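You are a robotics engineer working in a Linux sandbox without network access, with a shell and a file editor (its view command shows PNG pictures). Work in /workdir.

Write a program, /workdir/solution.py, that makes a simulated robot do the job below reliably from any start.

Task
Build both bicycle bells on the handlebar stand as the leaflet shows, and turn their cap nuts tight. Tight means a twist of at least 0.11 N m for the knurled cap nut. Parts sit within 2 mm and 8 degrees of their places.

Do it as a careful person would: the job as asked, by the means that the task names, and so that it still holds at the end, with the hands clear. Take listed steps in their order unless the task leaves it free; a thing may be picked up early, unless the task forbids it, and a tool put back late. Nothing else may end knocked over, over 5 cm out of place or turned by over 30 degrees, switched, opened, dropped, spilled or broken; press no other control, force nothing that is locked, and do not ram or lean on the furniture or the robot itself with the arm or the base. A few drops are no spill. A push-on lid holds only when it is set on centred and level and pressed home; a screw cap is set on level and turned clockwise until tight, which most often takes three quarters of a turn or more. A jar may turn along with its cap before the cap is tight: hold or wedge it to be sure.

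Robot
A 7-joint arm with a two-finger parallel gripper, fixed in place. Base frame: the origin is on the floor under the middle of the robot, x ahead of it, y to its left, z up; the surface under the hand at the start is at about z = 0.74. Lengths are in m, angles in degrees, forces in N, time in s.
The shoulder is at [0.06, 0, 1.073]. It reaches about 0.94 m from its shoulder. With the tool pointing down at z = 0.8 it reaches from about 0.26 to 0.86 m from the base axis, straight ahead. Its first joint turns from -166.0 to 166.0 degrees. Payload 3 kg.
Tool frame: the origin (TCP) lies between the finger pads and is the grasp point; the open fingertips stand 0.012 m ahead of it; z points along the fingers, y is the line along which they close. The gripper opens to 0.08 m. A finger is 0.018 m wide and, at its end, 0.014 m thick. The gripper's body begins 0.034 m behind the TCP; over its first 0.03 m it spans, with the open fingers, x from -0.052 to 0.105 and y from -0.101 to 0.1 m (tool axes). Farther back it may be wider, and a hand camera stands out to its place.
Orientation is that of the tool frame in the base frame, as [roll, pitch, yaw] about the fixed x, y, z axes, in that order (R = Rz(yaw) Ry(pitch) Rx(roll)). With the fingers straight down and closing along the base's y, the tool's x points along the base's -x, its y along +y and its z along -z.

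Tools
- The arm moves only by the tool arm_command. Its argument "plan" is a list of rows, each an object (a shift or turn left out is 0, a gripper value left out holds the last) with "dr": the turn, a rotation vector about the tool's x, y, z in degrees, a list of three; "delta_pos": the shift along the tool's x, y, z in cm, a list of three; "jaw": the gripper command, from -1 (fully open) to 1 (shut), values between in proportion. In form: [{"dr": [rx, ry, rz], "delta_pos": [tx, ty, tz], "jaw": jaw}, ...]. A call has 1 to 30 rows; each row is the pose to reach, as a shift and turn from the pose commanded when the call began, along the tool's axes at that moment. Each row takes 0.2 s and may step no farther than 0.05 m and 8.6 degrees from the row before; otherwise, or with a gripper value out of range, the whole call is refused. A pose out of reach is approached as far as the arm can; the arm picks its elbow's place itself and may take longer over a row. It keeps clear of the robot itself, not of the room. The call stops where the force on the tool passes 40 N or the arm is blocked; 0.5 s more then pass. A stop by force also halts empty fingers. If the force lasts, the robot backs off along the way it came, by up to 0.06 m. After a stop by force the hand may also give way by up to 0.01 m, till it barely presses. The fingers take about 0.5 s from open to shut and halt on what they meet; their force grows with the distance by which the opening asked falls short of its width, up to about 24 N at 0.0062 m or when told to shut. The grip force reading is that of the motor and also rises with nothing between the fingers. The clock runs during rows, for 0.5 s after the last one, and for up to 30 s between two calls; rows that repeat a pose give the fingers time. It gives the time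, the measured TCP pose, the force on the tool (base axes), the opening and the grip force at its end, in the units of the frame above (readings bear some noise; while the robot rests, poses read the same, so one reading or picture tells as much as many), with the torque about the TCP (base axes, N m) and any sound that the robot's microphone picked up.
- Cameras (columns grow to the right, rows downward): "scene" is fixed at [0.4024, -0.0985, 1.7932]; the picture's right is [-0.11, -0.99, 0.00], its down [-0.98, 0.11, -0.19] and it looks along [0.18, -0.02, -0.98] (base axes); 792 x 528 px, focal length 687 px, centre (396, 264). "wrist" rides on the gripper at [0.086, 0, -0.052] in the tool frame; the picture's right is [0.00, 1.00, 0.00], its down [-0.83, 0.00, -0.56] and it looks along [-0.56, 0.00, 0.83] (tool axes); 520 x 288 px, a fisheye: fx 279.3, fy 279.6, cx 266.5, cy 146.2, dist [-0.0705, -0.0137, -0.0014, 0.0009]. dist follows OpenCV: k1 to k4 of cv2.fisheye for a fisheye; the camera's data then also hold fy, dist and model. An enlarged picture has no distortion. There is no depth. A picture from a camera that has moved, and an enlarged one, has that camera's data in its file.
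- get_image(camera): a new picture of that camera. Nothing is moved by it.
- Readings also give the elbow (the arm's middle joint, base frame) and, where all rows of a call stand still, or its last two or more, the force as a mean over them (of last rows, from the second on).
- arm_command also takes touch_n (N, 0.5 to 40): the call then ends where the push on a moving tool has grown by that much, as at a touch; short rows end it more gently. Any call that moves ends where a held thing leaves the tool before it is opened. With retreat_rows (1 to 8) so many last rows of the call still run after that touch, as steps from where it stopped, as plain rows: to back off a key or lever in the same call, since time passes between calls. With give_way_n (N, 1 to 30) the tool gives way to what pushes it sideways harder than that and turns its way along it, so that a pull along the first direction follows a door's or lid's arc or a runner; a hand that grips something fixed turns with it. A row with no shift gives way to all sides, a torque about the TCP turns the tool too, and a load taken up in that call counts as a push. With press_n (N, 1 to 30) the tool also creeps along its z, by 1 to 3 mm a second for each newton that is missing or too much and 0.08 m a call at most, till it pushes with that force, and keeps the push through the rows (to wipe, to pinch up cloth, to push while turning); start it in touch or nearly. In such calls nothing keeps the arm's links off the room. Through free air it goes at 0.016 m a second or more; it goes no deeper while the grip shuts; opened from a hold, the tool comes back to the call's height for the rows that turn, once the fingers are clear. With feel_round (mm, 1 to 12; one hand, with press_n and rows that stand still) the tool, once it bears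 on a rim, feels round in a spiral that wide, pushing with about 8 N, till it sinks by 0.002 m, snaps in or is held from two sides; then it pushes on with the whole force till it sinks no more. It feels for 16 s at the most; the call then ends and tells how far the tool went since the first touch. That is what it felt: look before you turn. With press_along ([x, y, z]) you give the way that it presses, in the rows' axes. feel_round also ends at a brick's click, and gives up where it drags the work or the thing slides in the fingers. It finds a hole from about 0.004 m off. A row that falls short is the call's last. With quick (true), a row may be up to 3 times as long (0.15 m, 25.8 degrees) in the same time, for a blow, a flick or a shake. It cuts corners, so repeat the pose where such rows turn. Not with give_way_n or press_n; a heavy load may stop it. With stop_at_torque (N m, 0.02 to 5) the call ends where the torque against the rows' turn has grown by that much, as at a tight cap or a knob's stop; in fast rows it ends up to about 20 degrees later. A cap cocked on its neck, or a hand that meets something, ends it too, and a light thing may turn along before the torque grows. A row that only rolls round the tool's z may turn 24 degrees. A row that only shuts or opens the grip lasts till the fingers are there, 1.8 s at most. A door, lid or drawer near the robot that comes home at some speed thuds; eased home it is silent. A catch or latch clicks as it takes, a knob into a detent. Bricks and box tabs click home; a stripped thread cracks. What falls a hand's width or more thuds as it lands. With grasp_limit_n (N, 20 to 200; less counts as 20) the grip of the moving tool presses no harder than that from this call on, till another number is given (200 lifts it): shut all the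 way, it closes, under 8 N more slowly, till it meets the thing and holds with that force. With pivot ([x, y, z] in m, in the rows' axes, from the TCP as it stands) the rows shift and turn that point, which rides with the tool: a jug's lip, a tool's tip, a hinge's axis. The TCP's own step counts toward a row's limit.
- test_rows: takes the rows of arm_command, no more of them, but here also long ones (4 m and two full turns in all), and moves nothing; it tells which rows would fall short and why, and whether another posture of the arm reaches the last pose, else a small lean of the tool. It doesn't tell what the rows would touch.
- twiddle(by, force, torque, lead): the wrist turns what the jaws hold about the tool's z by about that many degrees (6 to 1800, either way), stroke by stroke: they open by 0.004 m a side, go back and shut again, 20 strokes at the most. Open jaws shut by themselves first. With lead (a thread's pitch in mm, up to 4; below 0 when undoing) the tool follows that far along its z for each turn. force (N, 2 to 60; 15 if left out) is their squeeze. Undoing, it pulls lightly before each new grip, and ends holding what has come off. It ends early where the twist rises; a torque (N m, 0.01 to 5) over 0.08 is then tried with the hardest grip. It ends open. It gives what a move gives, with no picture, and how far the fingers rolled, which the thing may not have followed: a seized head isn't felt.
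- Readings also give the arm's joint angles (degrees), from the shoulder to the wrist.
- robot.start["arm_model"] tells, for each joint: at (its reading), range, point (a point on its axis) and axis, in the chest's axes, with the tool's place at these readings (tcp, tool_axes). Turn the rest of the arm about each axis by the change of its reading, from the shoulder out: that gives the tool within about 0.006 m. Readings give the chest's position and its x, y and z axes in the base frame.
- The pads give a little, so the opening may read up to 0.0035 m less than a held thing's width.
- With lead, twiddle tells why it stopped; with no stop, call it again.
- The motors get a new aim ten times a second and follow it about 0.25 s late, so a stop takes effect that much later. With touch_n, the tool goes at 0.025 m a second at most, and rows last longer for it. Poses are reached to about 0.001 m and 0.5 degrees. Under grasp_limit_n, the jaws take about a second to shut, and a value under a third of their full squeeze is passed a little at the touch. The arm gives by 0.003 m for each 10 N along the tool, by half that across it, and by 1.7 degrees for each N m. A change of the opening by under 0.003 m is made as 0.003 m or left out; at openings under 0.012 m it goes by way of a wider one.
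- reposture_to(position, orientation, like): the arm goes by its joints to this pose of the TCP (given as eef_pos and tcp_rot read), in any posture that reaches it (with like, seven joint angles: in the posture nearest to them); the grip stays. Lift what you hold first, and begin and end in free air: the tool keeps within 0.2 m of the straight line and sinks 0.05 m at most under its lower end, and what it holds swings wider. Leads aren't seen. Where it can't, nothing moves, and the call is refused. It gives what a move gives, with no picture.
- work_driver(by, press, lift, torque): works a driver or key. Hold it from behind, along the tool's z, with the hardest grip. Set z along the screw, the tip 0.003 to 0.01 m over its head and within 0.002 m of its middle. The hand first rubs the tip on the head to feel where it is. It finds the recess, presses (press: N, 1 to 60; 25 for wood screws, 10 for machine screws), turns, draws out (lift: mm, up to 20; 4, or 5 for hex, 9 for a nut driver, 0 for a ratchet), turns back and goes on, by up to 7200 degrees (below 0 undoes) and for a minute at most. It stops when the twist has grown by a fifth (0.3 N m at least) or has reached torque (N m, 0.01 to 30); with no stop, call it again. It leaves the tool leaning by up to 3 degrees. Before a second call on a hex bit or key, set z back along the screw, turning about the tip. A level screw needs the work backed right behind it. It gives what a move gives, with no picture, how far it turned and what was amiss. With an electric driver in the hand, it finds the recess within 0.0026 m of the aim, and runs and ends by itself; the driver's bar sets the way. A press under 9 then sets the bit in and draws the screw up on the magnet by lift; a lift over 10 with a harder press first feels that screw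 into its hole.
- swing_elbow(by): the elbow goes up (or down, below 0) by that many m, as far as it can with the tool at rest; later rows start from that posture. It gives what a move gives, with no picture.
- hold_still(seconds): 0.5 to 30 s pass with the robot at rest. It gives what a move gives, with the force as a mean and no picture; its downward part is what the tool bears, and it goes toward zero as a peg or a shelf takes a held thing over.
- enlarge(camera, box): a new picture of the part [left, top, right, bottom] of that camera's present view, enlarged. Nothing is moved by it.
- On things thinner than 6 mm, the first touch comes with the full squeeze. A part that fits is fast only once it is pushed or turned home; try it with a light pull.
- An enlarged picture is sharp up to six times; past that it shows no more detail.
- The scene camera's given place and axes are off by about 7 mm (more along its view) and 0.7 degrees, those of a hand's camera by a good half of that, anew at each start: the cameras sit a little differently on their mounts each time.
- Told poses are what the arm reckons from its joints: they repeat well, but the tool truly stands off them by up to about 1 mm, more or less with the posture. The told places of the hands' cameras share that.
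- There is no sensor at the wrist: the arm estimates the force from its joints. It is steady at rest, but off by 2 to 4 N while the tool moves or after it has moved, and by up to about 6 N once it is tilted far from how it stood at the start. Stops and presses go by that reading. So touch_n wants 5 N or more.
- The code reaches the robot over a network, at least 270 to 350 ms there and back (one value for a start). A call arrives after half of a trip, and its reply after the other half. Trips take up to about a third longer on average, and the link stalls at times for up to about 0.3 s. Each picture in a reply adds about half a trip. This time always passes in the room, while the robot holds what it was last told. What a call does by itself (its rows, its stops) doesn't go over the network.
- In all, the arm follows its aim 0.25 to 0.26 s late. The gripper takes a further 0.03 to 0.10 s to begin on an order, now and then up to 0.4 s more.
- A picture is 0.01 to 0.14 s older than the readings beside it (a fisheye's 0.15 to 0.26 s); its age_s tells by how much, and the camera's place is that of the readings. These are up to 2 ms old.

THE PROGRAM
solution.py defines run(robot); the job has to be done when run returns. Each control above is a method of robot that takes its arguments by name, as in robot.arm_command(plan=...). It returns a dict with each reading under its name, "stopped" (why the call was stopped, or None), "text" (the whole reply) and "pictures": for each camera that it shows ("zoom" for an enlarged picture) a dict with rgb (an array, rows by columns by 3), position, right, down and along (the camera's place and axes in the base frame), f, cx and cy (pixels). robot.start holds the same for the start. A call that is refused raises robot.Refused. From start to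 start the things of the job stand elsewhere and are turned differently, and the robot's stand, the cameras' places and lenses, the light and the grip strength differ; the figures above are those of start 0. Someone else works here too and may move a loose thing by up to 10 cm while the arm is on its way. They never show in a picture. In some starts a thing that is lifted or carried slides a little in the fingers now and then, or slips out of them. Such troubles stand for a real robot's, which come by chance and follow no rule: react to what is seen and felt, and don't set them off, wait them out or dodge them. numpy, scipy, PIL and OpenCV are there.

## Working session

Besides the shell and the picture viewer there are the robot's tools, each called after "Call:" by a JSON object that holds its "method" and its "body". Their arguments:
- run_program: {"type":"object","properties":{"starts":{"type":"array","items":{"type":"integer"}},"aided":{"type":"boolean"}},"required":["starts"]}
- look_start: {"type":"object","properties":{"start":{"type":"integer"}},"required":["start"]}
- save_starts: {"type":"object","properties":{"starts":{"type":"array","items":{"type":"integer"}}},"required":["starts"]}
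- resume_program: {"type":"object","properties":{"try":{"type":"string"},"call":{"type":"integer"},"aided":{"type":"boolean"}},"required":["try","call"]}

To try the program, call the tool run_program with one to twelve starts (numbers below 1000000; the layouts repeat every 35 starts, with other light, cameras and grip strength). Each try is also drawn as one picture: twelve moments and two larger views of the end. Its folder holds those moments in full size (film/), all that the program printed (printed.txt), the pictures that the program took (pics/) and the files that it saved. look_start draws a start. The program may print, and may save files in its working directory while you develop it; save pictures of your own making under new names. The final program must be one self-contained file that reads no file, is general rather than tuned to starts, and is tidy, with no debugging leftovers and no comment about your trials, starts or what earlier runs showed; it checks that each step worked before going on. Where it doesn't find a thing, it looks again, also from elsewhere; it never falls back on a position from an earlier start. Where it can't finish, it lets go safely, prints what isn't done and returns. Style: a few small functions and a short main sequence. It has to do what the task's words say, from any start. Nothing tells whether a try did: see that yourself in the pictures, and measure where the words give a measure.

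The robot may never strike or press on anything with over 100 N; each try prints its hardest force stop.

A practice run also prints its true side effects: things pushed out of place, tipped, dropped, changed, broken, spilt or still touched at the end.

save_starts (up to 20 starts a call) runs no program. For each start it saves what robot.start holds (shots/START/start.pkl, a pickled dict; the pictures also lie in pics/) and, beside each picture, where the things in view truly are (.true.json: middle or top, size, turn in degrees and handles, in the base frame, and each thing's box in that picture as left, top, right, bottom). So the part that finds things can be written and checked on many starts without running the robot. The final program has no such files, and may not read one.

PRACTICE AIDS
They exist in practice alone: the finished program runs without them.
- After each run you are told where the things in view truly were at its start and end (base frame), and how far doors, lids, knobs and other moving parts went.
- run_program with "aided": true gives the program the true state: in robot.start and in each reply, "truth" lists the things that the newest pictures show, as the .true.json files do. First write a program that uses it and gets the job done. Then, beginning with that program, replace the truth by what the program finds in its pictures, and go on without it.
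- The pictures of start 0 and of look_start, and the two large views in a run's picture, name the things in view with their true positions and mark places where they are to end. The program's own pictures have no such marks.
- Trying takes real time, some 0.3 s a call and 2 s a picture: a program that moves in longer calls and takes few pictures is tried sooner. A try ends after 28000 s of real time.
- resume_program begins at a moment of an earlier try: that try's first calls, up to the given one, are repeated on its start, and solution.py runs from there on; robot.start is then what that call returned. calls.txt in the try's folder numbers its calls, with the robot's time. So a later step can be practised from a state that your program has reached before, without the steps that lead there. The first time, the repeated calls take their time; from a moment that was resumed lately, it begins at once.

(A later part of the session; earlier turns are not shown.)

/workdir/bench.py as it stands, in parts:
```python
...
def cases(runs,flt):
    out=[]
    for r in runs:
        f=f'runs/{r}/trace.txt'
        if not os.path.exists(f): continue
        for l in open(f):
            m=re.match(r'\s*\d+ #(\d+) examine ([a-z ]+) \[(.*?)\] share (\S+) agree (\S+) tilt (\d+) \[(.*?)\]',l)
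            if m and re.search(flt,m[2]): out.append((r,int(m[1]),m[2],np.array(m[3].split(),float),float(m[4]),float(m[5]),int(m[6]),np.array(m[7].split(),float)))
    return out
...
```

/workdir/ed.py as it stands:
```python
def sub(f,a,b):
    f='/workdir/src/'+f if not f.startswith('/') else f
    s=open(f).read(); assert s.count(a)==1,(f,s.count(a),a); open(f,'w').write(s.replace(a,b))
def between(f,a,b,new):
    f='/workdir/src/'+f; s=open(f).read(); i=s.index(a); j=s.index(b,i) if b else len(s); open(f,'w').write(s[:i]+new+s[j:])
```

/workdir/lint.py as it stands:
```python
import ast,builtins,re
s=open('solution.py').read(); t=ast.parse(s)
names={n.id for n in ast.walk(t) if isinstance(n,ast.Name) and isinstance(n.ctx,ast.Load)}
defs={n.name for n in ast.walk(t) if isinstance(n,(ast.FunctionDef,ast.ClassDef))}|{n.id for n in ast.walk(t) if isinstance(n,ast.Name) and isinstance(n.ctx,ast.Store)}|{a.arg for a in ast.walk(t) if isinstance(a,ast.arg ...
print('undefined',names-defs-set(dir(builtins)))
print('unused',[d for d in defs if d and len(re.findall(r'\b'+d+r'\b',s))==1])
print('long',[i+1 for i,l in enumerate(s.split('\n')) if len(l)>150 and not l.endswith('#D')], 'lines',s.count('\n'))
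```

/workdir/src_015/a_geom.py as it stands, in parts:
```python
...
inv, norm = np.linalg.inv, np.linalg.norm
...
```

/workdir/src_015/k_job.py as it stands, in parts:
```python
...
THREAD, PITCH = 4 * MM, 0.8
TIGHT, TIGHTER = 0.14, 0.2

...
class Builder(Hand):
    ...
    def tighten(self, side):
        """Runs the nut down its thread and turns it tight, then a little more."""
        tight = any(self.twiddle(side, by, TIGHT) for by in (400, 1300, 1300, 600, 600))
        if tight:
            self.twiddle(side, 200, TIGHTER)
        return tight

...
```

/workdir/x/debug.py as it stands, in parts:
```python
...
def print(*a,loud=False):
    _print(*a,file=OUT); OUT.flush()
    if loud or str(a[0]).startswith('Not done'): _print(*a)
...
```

```bash
cd /workdir && grep -v "sank and bears" runs/015_start0/trace.txt | sed -n 1,112p | cut -c1-170
```

```text
stand [0.92, 0.88, 0.92, 0.88]
calibration [0.31, 0.21]
  75 #18 examine thumb lever [ 0.688 -0.034  0.75 ] share 0.71 agree 0.94 tilt 0 [ 0.695 -0.027  0.758] R 3.6
  75 #18  grasp cost 2.2 own 1.4 True w 14 lean 16 pitch 16 [-0.  0.  8.]
  88 #19  pre-grasp share 0.75 [ 0.2 -0.2  0.3]
  92 #19  down miss [ 0.7 -0.1 -0.6] F [ 1.4 -1.   1.1]
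  94 #19  gripped 13.4 F [ 1.5 -1.   1.2]
  96 #20  in hand share 0.57 [-0.3 -0.2  0.9] [-0.2 -0.6 -0.4]
  96 #20  seating cost 0.8
 112 #21  in hand share 0.53 [ 1. -0. -1.] [-0.9  0.9  0.5]
 112 #22  bell share 0.65 [0.2 0.1 0.2]
 117 #22  insert miss [0.2 0.5 0.2] F [1.7 0.7 3.4] False
 121 #23  bell share 0.64 [ 0.1 -0.1  0.2]
 121 #23  seated share 0.73 [0.1 0.3 0.4] [ 0.7 -0.1 -0.1]
 136 #25 examine thumb lever [0.613 0.173 0.75 ] share 0.61 agree 0.83 tilt 89 [0.628 0.175 0.745] R 3.2
 136 #25  grasp cost 14.3 own 1.9 False w 55 lean 6 pitch 84 [-0. -0. 10.]
 151 #26  pre-grasp share 0.68 [-0.3  0.2  0.1]
 155 #26  down miss [ 0.8 -0.1  0.2] F [-0.1  0.8  2.7]
 157 #26  gripped 54.0 F [-0.4  1.2  4.6]
 159 #27  in hand share 0.62 [-0.4  0.3  0.3] [-0.3 -0.3  0.3]
 174 #27  set down miss [0.3 0.1 0.1] tilt 32
 187 #29 examine thumb lever [0.577 0.263 0.755] share 0.63 agree 0.91 tilt 0 [0.572 0.261 0.748] R 3.5
 187 #29  grasp cost 0.3 own 0.1 True w 14 lean 0 pitch 0 [-0. -0.  6.]
 195 #30  pre-grasp share 0.76 [ 0.2 -0.3 -0.1]
 199 #30  down miss [ 0.3  0.2 -0.2] F [0.1 0.8 0.3]
 201 #30  gripped 13.4 F [0.1 0.8 0.3]
 204 #31  in hand share 0.66 [-0.  -0.1 -0.3] [-0.8 -0.4 -0.4]
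 204 #31  seating cost 0.2
 214 #32  in hand share 0.65 [ 0.4 -0.1 -0.4] [-0.6  0.5  0.2]
 214 #33  bell share 0.65 [-0.1  0.2 -0.2]
 220 #33  insert miss [0.1 0.5 0.7] F [0.1 0.3 4.2] False
 224 #34  bell share 0.67 [-0.4  0.1  0.1]
 224 #34  seated share 0.69 [0.2 0.  0.7] [ 0.  -0.5  0.1]
 238 #36 examine gear [0.525 0.071 0.75 ] share 0.44 agree 0.81 tilt 180 [0.525 0.073 0.744] R 3.9
 238 #36  grasp cost 27.1 own 8.4 False w 20 lean 48 pitch 132 [-7.  0. 11.]
 253 #37  pre-grasp share 0.55 [0.5 0.  0. ]
 257 #37  down miss [-0.1  0.1  0.8] F [-0.5  1.   0.4]
 259 #37  gripped 18.1 F [-0.2  1.  -0.1]
 262 #38  in hand share 0.52 [0.2 0.  0.7] [ 1.1 -0.6  1.4]
  STOP t=269 the held thing left the tool; the commanded pose is now the measured one
 269 #38  set down miss [ 0.   0.  68.8] tilt 136
 305 #47 examine gear [0.523 0.312 0.75 ] share 0.43 agree 0.79 tilt 180 [0.516 0.312 0.744] R 3.8
 305 #47  grasp cost 26.0 own 4.9 False w 22 lean 48 pitch 132 rough
 318 #48  pre-grasp share 0.60 [-0.3  0.7  0. ]
 322 #48  down miss [-0.3  0.2  0.4] F [-0.6 -1.2  0.1]
 323 #48  gripped 17.8 F [-0.6 -1.2  0.1]
 326 #49  in hand share 0.56 [2.  0.1 2.4] [-2.8 -2.9  1.3]
  STOP t=334 the held thing left the tool; the commanded pose is now the measured one
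 334 #49  set down miss [ 0.   0.  57.3] tilt 109
 368 #58 examine gear [0.423 0.197 0.75 ] share 0.42 agree 0.79 tilt 179 [0.419 0.2   0.744] R 4.0
 368 #58  grasp cost 24.4 own 7.1 False w 20 lean 51 pitch 128 [-7.  0. 11.]
 385 #59  pre-grasp share 0.56 [ 0.8 -0.2  0.1]
 389 #59  down miss [ 0.2 -0.5  0.8] F [-0.3  1.5  1.1]
 390 #59  gripped 18.7 F [-0.2  1.5  0.6]
 393 #60  in hand share 0.50 [ 0.5 -0.1  0.4] [-0.  -0.3  0. ]
  STOP t=395 stopped in row 3: the held thing left the tool; the commanded pose is now the measured one
  NOTE t=395 heard: thud
 395 #60  set down miss [ 0.   0.  73.6] tilt 179
 428 #69 examine gear [0.421 0.198 0.75 ] share 0.40 agree 0.79 tilt 179 [0.419 0.2   0.743] R 3.8
 428 #69  grasp cost 24.8 own 7.5 False w 20 lean 51 pitch 128 [-7. -0. 11.]
 447 #70  pre-grasp share 0.54 [0.6 0.2 0.2]
 451 #70  down miss [-0.1  0.1  1. ] F [-1.   1.4  0.4]
 452 #70  gripped 18.9 F [-0.6  1.6 -0.5]
 455 #71  in hand share 0.51 [ 0.4 -0.   0.3] [ 0.3 -0.6  0.5]
  REFUSED it found no way there; nothing moved [  32.2    7.4    1.9  157.5 -145.4   38.6  -11.2] [  31.   41.    0.   94.  -16.   77. -201.]
 471 #71  set down miss [ 0.2 -0.4 -0.3] tilt 93
 485 #73 examine gear [0.571 0.243 0.75 ] share 0.47 agree 0.80 tilt 1 [0.578 0.254 0.744] R 3.9
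 485 #73  grasp cost 0.9 own 0.7 True w 20 lean 1 pitch 0 [-0.  0. 10.]
 493 #74  pre-grasp share 0.55 [ 0.2  0.4 -0.4]
 496 #74  down miss [-0.   0.2  0.4] F [0.8 0.  0.1]
 498 #74  gripped 18.7 F [0.8 0.  0.1]
 501 #75  in hand share 0.52 [ 0.  -0.  -0.2] [-0.5 -0.2  0.2]
 501 #75  seating cost 0.1
 512 #76  in hand share 0.49 [ 1.  -0.1 -0.8] [1.6 1.2 2.5]
 512 #77  bell share 0.62 [ 0.3 -0.2 -0.3]
 516 #77  insert miss [ 0.1 -0.6  9.7] F [0.5 1.  0.9] True
 519 #77  felt miss [-0.7 -0.6  1.5] F [-0.8  0.9  1.8]
 522 #78  bell share 0.60 [-0.1 -0.2  0.2]
 522 #78  seated share 0.45 [0.  0.  0.1] [-0.5 -0.6  8.6]
 544 #80 examine gear [0.632 0.076 0.75 ] share 0.53 agree 0.80 tilt 0 [0.631 0.076 0.754] R 4.0
 544 #80  grasp cost 0.8 own 0.7 True w 20 lean 0 pitch 0 [-0. -0. 10.]
 554 #81  pre-grasp share 0.59 [-0.  -0.3 -0.4]
 558 #81  down miss [0.1 0.2 0.2] F [0.6 0.8 0.4]
 560 #81  gripped 18.3 F [0.5 0.8 0.4]
 563 #82  in hand share 0.51 [ 0.   0.  -0.6] [-0.6  0.2 -0.2]
 563 #82  seating cost 0.2
 572 #83  in hand share 0.44 [ 0.1  0.  -0.1] [0.1 0.1 0.2]
 572 #84  bell share 0.61 [ 0.1 -0.1  0.3]
 578 #84  insert miss [ 0.2 -0.2  0.1] F [-0.6  0.6  3.6] False
 581 #85  bell share 0.61 [ 0.1 -0.1 -0.1]
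 581 #85  seated share 0.39 [-0.1  0.1  0.5] [-0.2  0.   9. ]
 598 #87 examine striker [0.577 0.12  0.75 ] share 0.54 agree 0.82 tilt 1 [0.578 0.119 0.755] R 3.5
 598 #87  grasp cost 0.6 own 0.4 True w 12 lean 1 pitch 0 [-0. -0. 10.]
 606 #88  pre-grasp share 0.69 [-0.1  0.2  0.2]
 610 #88  down miss [-0.  -0.4 -0.7] F [-0.2  1.7  1.9]
 611 #88  gripped 10.9 F [-0.1  1.7  2. ]
 614 #89  in hand share 0.64 [-0.  -0.   0.6] [-1.5 -0.1  0.2]
 614 #89  seating cost 0.1
 623 #90  in hand share 0.71 [ 1.2 -0.  -0.7] [ 0.7  0.2 -0.1]
 623 #91  bell share 0.58 [-0.3  0.  -0. ]
 631 #91  insert miss [-0.1 -0.7 -0.2] F [-0.1  1.5  3.6] False
 634 #92  bell share 0.60 [ 0.1  0.1 -0. ]
 634 #92  seated share 0.71 [-0.2 -0.2  0.1] [ 0.7 -0.3 -0.1]
 647 #94 examine striker [ 0.581 -0.023  0.75 ] share 0.58 agree 0.84 tilt 2 [ 0.58  -0.024  0.755] R 3.7
 647 #94  grasp cost 1.2 own 1.0 True w 12 lean 2 pitch 0 [-0.  0. 10.]
 659 #95  pre-grasp share 0.76 [-0.1 -0.2 -0. ]
 663 #95  down miss [ 0.4  0.8 -0.2] F [0.2 1.4 1. ]
 664 #95  gripped 10.9 F [0.2 1.3 1.1]
 667 #96  in hand share 0.70 [0.3 0.1 0.3] [-1.1  0.1 -0.5]
 667 #96  seating cost 0.1
 677 #97  in hand share 0.63 [ 1.  -0.1 -0.6] [0.8 0.4 0.1]
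 677 #98  bell share 0.52 [ 0.2 -0.5  0.2]
```

View /workdir/runs/015_start0/film.png

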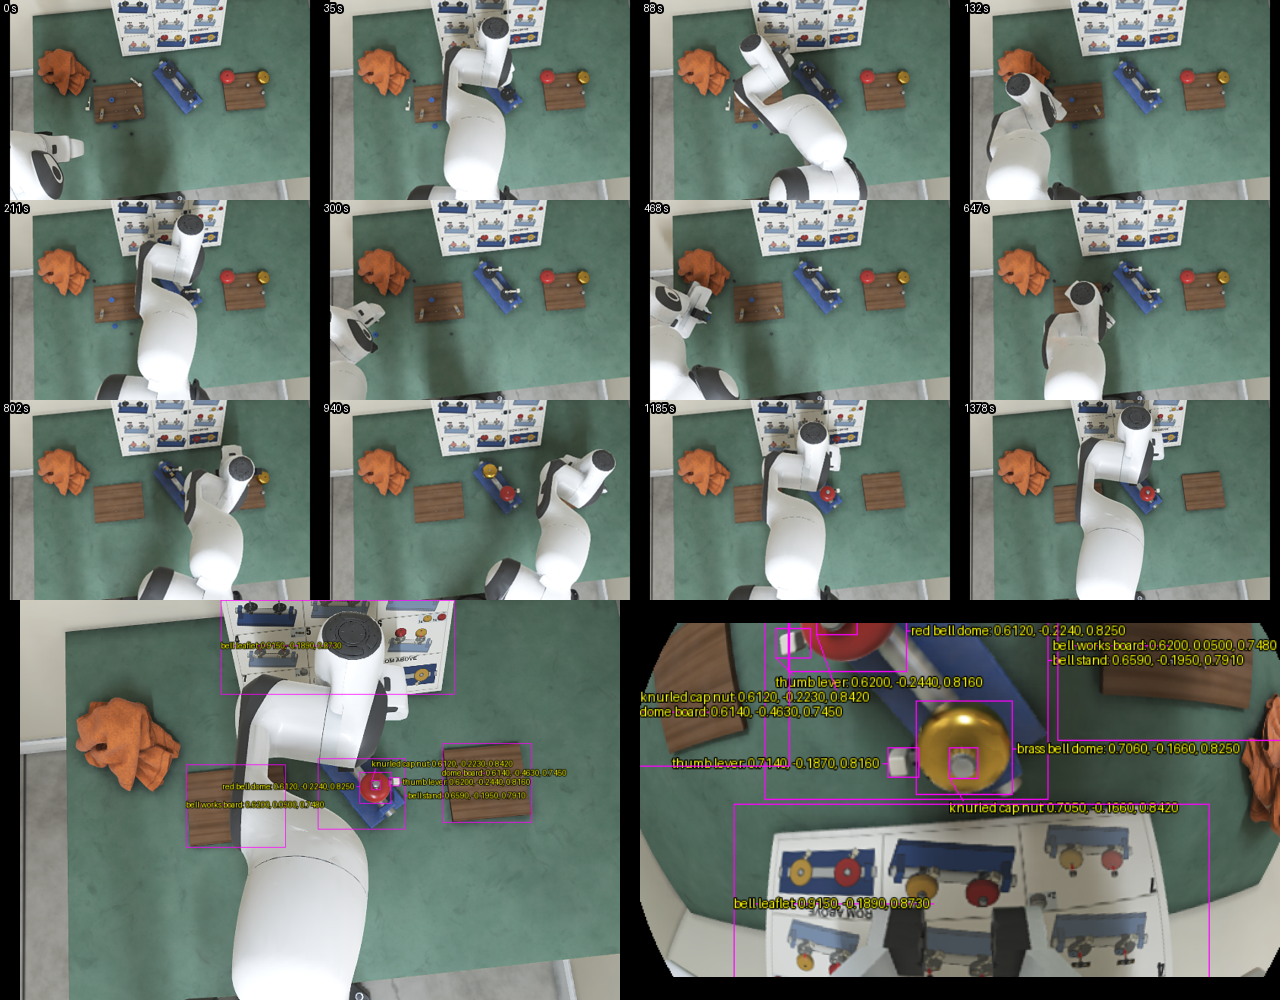

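```bash
cd /workdir && cat > drops.py <<'E'
import sys,re,glob
for f in sorted(glob.glob('runs/%s_start*/trace.txt'%sys.argv[1])):
    L=open(f).read().split('\n'); kind=g=tg=inh=None
    for i,l in enumerate(L):
        if 'examine' in l: kind=l.split('examine')[1].split('[')[0].strip(); t=re.search(r'tilt (\d+)',l).group(1)
        if 'grasp cost' in l: g=l.split('grasp cost')[1]
        if 'gripped' in l: tg=int(l.split()[0]); w=l.split('gripped')[1].split()[0]; inh=''
        if 'in hand' in l: inh=l.split('in hand')[1]
        if 'held thing left' in l and 'STOP' in l:
            ts=int(re.search(r't=(\d+)',l).group(1)); nx=[x for x in L[i+1:] if 'examine' in x or 'Not done' in x][:1]
            print(f[9:-10],kind,t,'|',g.strip(),'| w',w,'| +%ds'%(ts-tg),'|',inh.strip()[:34],'|',re.sub(r'\[.*?\] share','',nx[0].split('examine')[-1],1)[:70] if nx else '')
E
python drops.py 015
```

```text
start0 gear 180 | 27.1 own 8.4 False w 20 lean 48 pitch 132 [-7.  0. 11.] | w 18.1 | +10s | share 0.52 [0.2 0.  0.7] [ 1.1 -0. |  gear  0.43 agree 0.79 tilt 180 [0.516 0.312 0.744] R 3.8
start0 gear 180 | 26.0 own 4.9 False w 22 lean 48 pitch 132 rough | w 17.8 | +11s | share 0.56 [2.  0.1 2.4] [-2.8 -2. |  gear  0.42 agree 0.79 tilt 179 [0.419 0.2   0.744] R 4.0
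start0 gear 179 | 24.4 own 7.1 False w 20 lean 51 pitch 128 [-7.  0. 11.] | w 18.7 | +5s | share 0.50 [ 0.5 -0.1  0.4] [-0.   |  gear  0.40 agree 0.79 tilt 179 [0.419 0.2   0.743] R 3.8
start1 cap nut 1 | 0.7 own 0.6 True w 15 lean 1 pitch 0 [-0. -0.  9.] | w 14.5 | +9s | share 0.71 [-1.5 -0.1  0.1] [-0.2  |  cap nut  0.54 agree 0.76 tilt 178 [0.727 0.299 0.755] R 3.8
start1 cap nut 2 | 0.7 own 0.6 True w 15 lean 2 pitch 0 [-0.  0.  9.] | w 14.3 | +6s | share 0.70 [-0.9  0.   0.2] [-0.5  |  cap nut  0.55 agree 0.81 tilt 2 [0.555 0.203 0.745] R 3.7
start1 cap nut 2 | 0.7 own 0.6 True w 15 lean 2 pitch 0 [-0.  0.  9.] | w 14.5 | +6s | share 0.73 [-0.3  0.   0.5] [0.2 0 |  cap nut  0.48 agree 0.80 tilt 88 [0.506 0.194 0.746] R 3.4
start10 cap nut 1 | 8.2 own 0.9 False w 15 lean 17 pitch 16 [ 7. -0.  9.] | w 14.0 | +7s | share 0.63 [-1.   0.   0.4] [ 0.1  |  cap nut  0.47 agree 0.80 tilt 92 [0.669 0.194 0.747] R 3.4
start28 striker 1 | 0.5 own 0.4 True w 12 lean 1 pitch 0 [ 0.  0. 10.] | w 10.9 | +4s | share 0.72 [-0.5  0.   0. ] [ 0.4  |  striker  0.64 agree 0.83 tilt 0 [0.301 0.591 0.744] R 3.9
start28 cap nut 122 | 14.2 own 0.5 False w 15 lean 31 pitch 92 [ 4. -0. 10.] | w 14.1 | +17s | share 0.74 [-0.1 -0.1  0.7] [-0.7  |  cap nut  0.52 agree 0.75 tilt 179 [0.605 0.254 0.745] R 3.6
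start28 cap nut 88 | 9.6 own 0.4 False w 15 lean 36 pitch 52 [-2. -0.  9.] | w 14.4 | +8s | share 0.55 [ 1.6 -0.1 -1.6] [0.4 0 |  cap nut  0.47 agree 0.81 tilt 3 [0.577 0.206 0.745] R 3.6
start34 cap nut 1 | 0.7 own 0.6 True w 15 lean 1 pitch 0 [ 0. -0.  9.] | w 14.1 | +8s | share 0.70 [-0.3 -0.  -0.2] [0.5 0 |  cap nut  0.60 agree 0.80 tilt 1 [ 0.565 -0.167  0.745] R 4.0
start4 gear 0 | 0.8 own 0.7 True w 20 lean 0 pitch 0 [-0.  0. 10.] | w 18.1 | +6s | share 0.53 [ 0.2  0.1 -0.3] [-0.8  |  gear  0.59 agree 0.82 tilt 0 [0.712 0.134 0.753] R 4.2
start4 gear 0 | 0.8 own 0.7 True w 20 lean 0 pitch 0 [-0.  0. 10.] | w 18.1 | +8s | share 0.58 [ 0.7  0.  -0.3] [0.3 0 |  gear  0.45 agree 0.82 tilt 180 [0.731 0.056 0.743] R 4.1
start4 cap nut 0 | 8.2 own 0.9 False w 15 lean 24 pitch 24 [ 7. -0.  9.] | w 14.1 | +2s |  |  cap nut  0.51 agree 0.75 tilt 5 [ 0.828 -0.379  0.756] R 3.4
start8 striker 0 | 0.5 own 0.4 True w 12 lean 0 pitch 0 [ 0.  0. 10.] | w 10.6 | +10s | share 0.63 [ 0.3 -0.  -0.6] [ 0.5  |  striker  0.48 agree 0.88 tilt 164 [0.467 0.586 0.748] R 3.1
start8 spacer 3 | 1.7 own 1.6 True w 12 lean 3 pitch 0 [ 7.  0. 10.] | w 10.4 | +2s |  |  spacer  0.56 agree 0.80 tilt 89 [0.206 0.645 0.744] R 3.6
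start8 spacer 89 | 19.0 own 6.3 False w 16 lean 48 pitch 46 rough | w 11.6 | +5s | share 0.72 [ 0.6  0.8 -0. ] [-2.9  |  spacer  0.50 agree 0.74 tilt 89 [0.207 0.645 0.744] R 3.2/workdir/drops.py:11: DeprecationWarning: 'count' is passed as positional argument
  print(f[9:-10],kind,t,'|',g.strip(),'| w',w,'| +%ds'%(ts-tg),'|',inh.strip()[:34],'|',re.sub(r'\[.*?\] share','',nx[0].split('examine')[-1],1)[:70] if nx else '')
```

```bash
cd /workdir && cat > odd.py <<'E'
"""odd.py RUN [starts]: anomalies in traces"""
import sys,re,glob,numpy as np
def vec(l,k=0): return np.array(re.findall(r'\[(.*?)\]',l)[k].split(),float)
def num(l,w): return float(re.search(w+r' (-?[\d.]+|inf)',l).group(1))
for f in sorted(glob.glob('runs/%s_start*/trace.txt'%sys.argv[1]),key=lambda f:int(f.split('start')[1].split('/')[0])):
    s=f.split('start')[1].split('/')[0]
    if sys.argv[2:] and s not in sys.argv[2:]: continue
    L=open(f).read().split('\n'); kind=''; out=[]; tw=''
    for l in L:
        bad=False
        if 'examine' in l: kind=l.split('examine')[1].split('[')[0].strip(); bad=num(l,'R')<2.6
        elif 'pre-grasp' in l: bad=num(l,'share')<.35 or np.linalg.norm(vec(l))>2
        elif 'down miss' in l and 'set down' not in l: bad=np.linalg.norm(vec(l))>1.8
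        elif 'in hand' in l: bad=num(l,'share')<.38 or np.linalg.norm(vec(l))>3.5
        elif 'bell share' in l: bad=num(l,'share')<.42 or np.linalg.norm(vec(l))>1.5
        elif 'seated' in l: bad=num(l,'share')<.38 or np.linalg.norm(vec(l))>1.1 or np.linalg.norm(vec(l,1)[:2])>3 or (kind in('thumb lever','striker') and abs(vec(l,1)[2])>3)
        elif 'felt miss' in l: bad=vec(l)[2]>2.2
        elif 'seating cost' in l: bad=num(l,'cost')>8
        elif 'twiddle' in l:
            w=l.split('twiddle')[1].split(); tw+=' %s%s'%(w[2],'R' if 'rose' in l else '')+('|' if w[0]=='200' else '')
        elif 'calibration' in l: v=vec(l.replace(',','')); bad=v.max()<.26 or abs(v[0]-v[1])<.06
        elif 'NO WAY' in l or 'REFUSED' in l or 'Not done' in l or 'Error' in l: bad=True
        elif 'STOP' in l: bad=not any(w in l for w in('sank and bears','twist at the wrist','held thing left','number of'))
        if bad: out.append('   '+re.sub(r' +',' ',l)[:150]+(' <'+kind if 'examine' not in l else ''))
    print('s'+s,'picks',sum('gripped' in l for l in L),'drops',sum('held thing left' in l for l in L),'nuts',tw,[l for l in L if l.startswith('end')]); print('\n'.join(out)) if out else None
E
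python odd.py 015
```

```text
s0 picks 17 drops 3 nuts  400.0 990.0 796.0R 200.0| 400.0 1170.0 616.0R 200.0| ['end t=1378 cpu 119 shots 142']
    REFUSED it found no way there; nothing moved [ 32.2 7.4 1.9 157.5 -145.4 38.6 -11.2] [ 31. 41. 0. 94. -16. 77. -201.] <gear
    825 #116 pre-grasp share 0.29 [-0.1 -0. -0.1] <red dome
s1 picks 23 drops 3 nuts  400.0 1170.0 590.0R 200.0| 400.0 1160.0 960.0 47.0R 200.0| ['end t=1652 cpu 149 shots 177']
    141 #25 examine thumb lever [0.538 0.571 0.749] share 0.13 agree -0.33 tilt 90 [0.516 0.58 0.798] R -0.2
    164 #27 examine thumb lever [0.457 0.623 0.749] share 0.08 agree 0.09 tilt 112 [0.421 0.612 0.772] R 0.2
   1216 #139 seating cost 30.1 <cap nut
   1400 #169 seating cost 30.1 <cap nut
s4 picks 21 drops 3 nuts  400.0 990.0 770.0R 200.0| 400.0 1160.0 615.0R 200.0| ['end t=1390 cpu 127 shots 152']
    515 #83 examine striker [0.742 0.087 0.75 ] share 0.41 agree 0.66 tilt 102 [0.741 0.088 0.746] R 2.5
    786 #117 seated share 0.70 [ 0.2 -0.3 -0.1] [-2.6 -2.7 -0.3] <red dome
    842 #124 seated share 0.60 [ 0.2 -0.4 -0.1] [-2.9 -2.1 -0.5] <brass dome
   1138 #140 examine cap nut [ 0.839 -0.385 0.75 ] share 0.01 agree -0.33 tilt 157 [ 0.813 -0.387 0.8 ] R -0.5
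s8 picks 19 drops 3 nuts  400.0 980.0 900.0 92.0R 200.0| 400.0 990.0 789.0R 200.0| ['end t=1364 cpu 114 shots 144']
    803 #121 seated share 0.61 [-0.3 -0.1 -0.3] [-1. 3. -0.2] <brass dome
   1141 #136 seating cost 30.1 <cap nut
s10 picks 17 drops 1 nuts  400.0 1170.0 589.0R 200.0| 400.0 1160.0 615.0R 200.0| ['end t=1431 cpu 113 shots 147']
    426 #61 examine striker [0.477 0.381 0.752] share 0.44 agree 0.58 tilt 64 [0.48 0.376 0.745] R 2.5
    590 #79 examine spacer [0.646 0.432 0.75 ] share 0.00 agree 0.00 tilt 38 [0.636 0.391 0.718] R -0.1
    606 #81 examine spacer [0.67 0.303 0.75 ] share 0.11 agree -0.08 tilt 90 [0.663 0.326 0.751] R 0.2
    648 #90 examine spacer [0.646 0.432 0.75 ] share 0.06 agree -0.05 tilt 44 [0.623 0.404 0.765] R 0.3
    667 #92 examine spacer [0.67 0.303 0.75 ] share 0.00 agree 0.00 tilt 74 [0.66 0.326 0.745] R 0.0
    744 #102 pre-grasp share 0.34 [-0.6 -0. -0.4] <red dome
    829 #113 seated share 0.59 [ 0.3 -0.2 0. ] [-2.1 -2.5 0. ] <brass dome
   1242 #143 in hand share 0.71 [ 0.1 -0. 4.7] [ 1.6 1.2 -0.3] <cap nut
s21 picks 18 drops 0 nuts  400.0 1150.0 780.0 301.0 47.0R 200.0| 400.0 990.0 796.0R 200.0| ['end t=1424 cpu 107 shots 129']
    88 #20 in hand share 0.05 [ 0.3 -0.5 0.2] [ 1.3 0.5 -0.4] <thumb lever
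    536 #75 examine spacer [0.307 0.87 0.749] share 0.21 agree -0.23 tilt 34 [0.311 0.86 0.757] R 0.5
    701 #96 seated share 0.64 [-0.4 -0.2 -0.1] [-1.7 2.7 -0.6] <brass dome
   1061 #109 examine cap nut [0.822 0.299 0.749] share 0.10 agree -0.20 tilt 157 [0.789 0.279 0.804] R -0.1
   1189 #121 seating cost 30.1 <cap nut
s24 picks 16 drops 0 nuts  400.0 811.0 904.0R 200.0| 400.0 1150.0 720.0R 94.0R| ['end t=1301 cpu 98 shots 121']
    565 #75 examine spacer [0.303 0.804 0.75 ] share 0.18 agree 0.16 tilt 17 [0.308 0.804 0.748] R 1.0
    975 #105 examine cap nut [0.792 0.171 0.75 ] share 0.06 agree -0.04 tilt 161 [0.78 0.178 0.802] R 0.0
   1009 #109 in hand share 0.56 [-3.6 -0.1 3. ] [0.3 3.8 0.2] <cap nut
s25 picks 18 drops 0 nuts  400.0 1170.0 616.0R 200.0| 400.0 1160.0 616.0R 200.0| ['end t=1317 cpu 107 shots 125']
    306 #47 down miss [-1.2 0.9 1.1] F [0.8 1.1 1.5] <striker
    650 #87 seated share 0.58 [ 0.2 0.3 -0.3] [ 2.6 -2.3 0.7] <red dome
    714 #94 seated share 0.68 [ 0.1 0.4 -0.1] [ 2.8 -1.4 -0.3] <brass dome
   1055 #113 seating cost 30.1 <cap nut
   1093 #117 seating cost 30.1 <cap nut
   1135 #122 in hand share 0.62 [-0.4 -0. 3.5] [-0.6 -0.2 -1.4] <cap nut
s28 picks 21 drops 3 nuts  400.0 980.0 805.0R 200.0| 400.0 970.0 1080.0 600.0 178.0R 200.0| ['end t=1701 cpu 135 shots 173']
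    321 #47 examine gear [0.465 0.696 0.75 ] share 0.07 agree -0.69 tilt 129 [0.464 0.698 0.777] R -0.6
    401 #56 examine striker [0.346 0.528 0.75 ] share 0.19 agree -0.04 tilt 110 [0.389 0.547 0.782] R 0.4
    466 #65 examine striker [0.346 0.528 0.75 ] share 0.07 agree -0.06 tilt 98 [0.366 0.539 0.797] R -0.0
    486 #67 examine striker [0.824 0.159 0.75 ] share 0.12 agree 0.05 tilt 106 [0.822 0.159 0.748] R 0.7
    904 #128 seating cost 30.0 <cap nut
s34 picks 18 drops 1 nuts  400.0 980.0 796.0R 200.0| 400.0 990.0 770.0R 200.0| ['end t=1363 cpu 115 shots 136']
    96 #21 in hand share 0.63 [ 0.1 -0.2 5. ] [ 0.5 -3.8 -0.1] <thumb lever
    535 #77 examine spacer [ 0.568 -0.067 0.75 ] share 0.22 agree -0.20 tilt 68 [ 0.571 -0.053 0.762] R 0.6
    628 #87 pre-grasp share 0.31 [-0.2 1.1 -0.1] <red dome
    657 #91 seated share 0.55 [-0.6 -0.1 -0.2] [-0.4 4.3 0.3] <red dome
    746 #102 seating cost 30.1 <cap nut
```

```bash
cd /workdir && export OMP_NUM_THREADS=1 OPENBLAS_NUM_THREADS=1 && grep -n -E "striker|twiddle" runs/015_start28/trace.txt | cut -c1-150; cat v1.py; python v1.py 015_start28:55,56,64,65
```

```text
73: 401 #56 examine striker [0.346 0.528 0.75 ] share 0.19 agree -0.04 tilt 110 [0.389 0.547 0.782] R 0.4
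74: 417 #58 examine striker [0.492 0.628 0.75 ] share 0.50 agree 0.83 tilt 0 [0.489 0.626 0.755] R 3.3
86: 466 #65 examine striker [0.346 0.528 0.75 ] share 0.07 agree -0.06 tilt 98 [0.366 0.539 0.797] R -0.0
87: 486 #67 examine striker [0.824 0.159 0.75 ] share 0.12 agree 0.05 tilt 106 [0.822 0.159 0.748] R 0.7
88: 516 #76 examine striker [0.297 0.586 0.75 ] share 0.49 agree 0.80 tilt 1 [0.297 0.588 0.745] R 3.4
96: 572 #87 examine striker [0.301 0.589 0.75 ] share 0.64 agree 0.83 tilt 0 [0.301 0.591 0.744] R 3.9
185: 976 #134  twiddle 400 0.14 400.0 None z 46.9
186:1037 #134  twiddle 1300 0.14 980.0 None z 41.3
188:1110 #134  twiddle 1300 0.14 805.0 the twist at the wrist rose to the torque asked for z 41.8
189:1130 #134  twiddle 200 0.2 200.0 None z 42.7
232:1432 #171  twiddle 400 0.14 400.0 None z 47.7
233:1494 #171  twiddle 1300 0.14 970.0 None z 41.3
234:1564 #171  twiddle 1300 0.14 1080.0 None z 41.7
235:1625 #171  twiddle 600 0.14 600.0 None z 42.4
237:1675 #171  twiddle 600 0.14 178.0 the twist at the wrist rose to the torque asked for z 44.5
238:1696 #171  twiddle 200 0.2 200.0 None z 42.8
from dev import *
def pair(L,i,size=360):
    s=shot_of(L[i]); f=L[i]['fits'][-1]; k=KINDS[f[0]]; T=inv(f[4])@f[2]
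    u=pixels(s,moved(T,k.corners)); c=(u.min(0)+u.max(0))/2; h=int((u.max(0)-u.min(0)).max()/2+25)
    cut=lambda im,kk=1: cv2.resize(cv2.getRectSubPix(np.ascontiguousarray(im),(2*h*kk,2*h*kk),tuple(map(float,(c+.5)*kk-.5))),(size,size),interpolation=cv2.INTER_AREA if kk>1 else cv2.INTER_CUBIC)
    return [cut(s.rgb),cut(overlay(s,[(k.solids,T,[(s.fingers,inv(f[2])@s.tool)])],2),2),cut(PAL[s.labels])]
if __name__=='__main__':
    ims=[];names=[]
    for a in sys.argv[1:]:
        n,idx=a.split(':'); L=load(n)
        for i in idx.split(','): ims+=pair(L,int(i),300); names+=[f'{n[-3:]} {i}','','']
    mont(ims,'v/m.png',6,1,names)
```

```bash
cd /workdir && export OMP_NUM_THREADS=1 OPENBLAS_NUM_THREADS=1 && python - <<'E'
from ed import *
sub('k_job.py','TIGHT, TIGHTER = 0.14, 0.2','TIGHT, TIGHTER = 0.13, 0.2')
sub('k_job.py','for by in (400, 1300, 1300, 600, 600))','for by in (400, 1300, 1300, 600, 600, 600))')
E
python build.py x/debug.py && python lint.py | tail
```

```text
undefined set()
unused []
long [701, 1143, 1461, 1467, 1487, 1503] lines 1503
```

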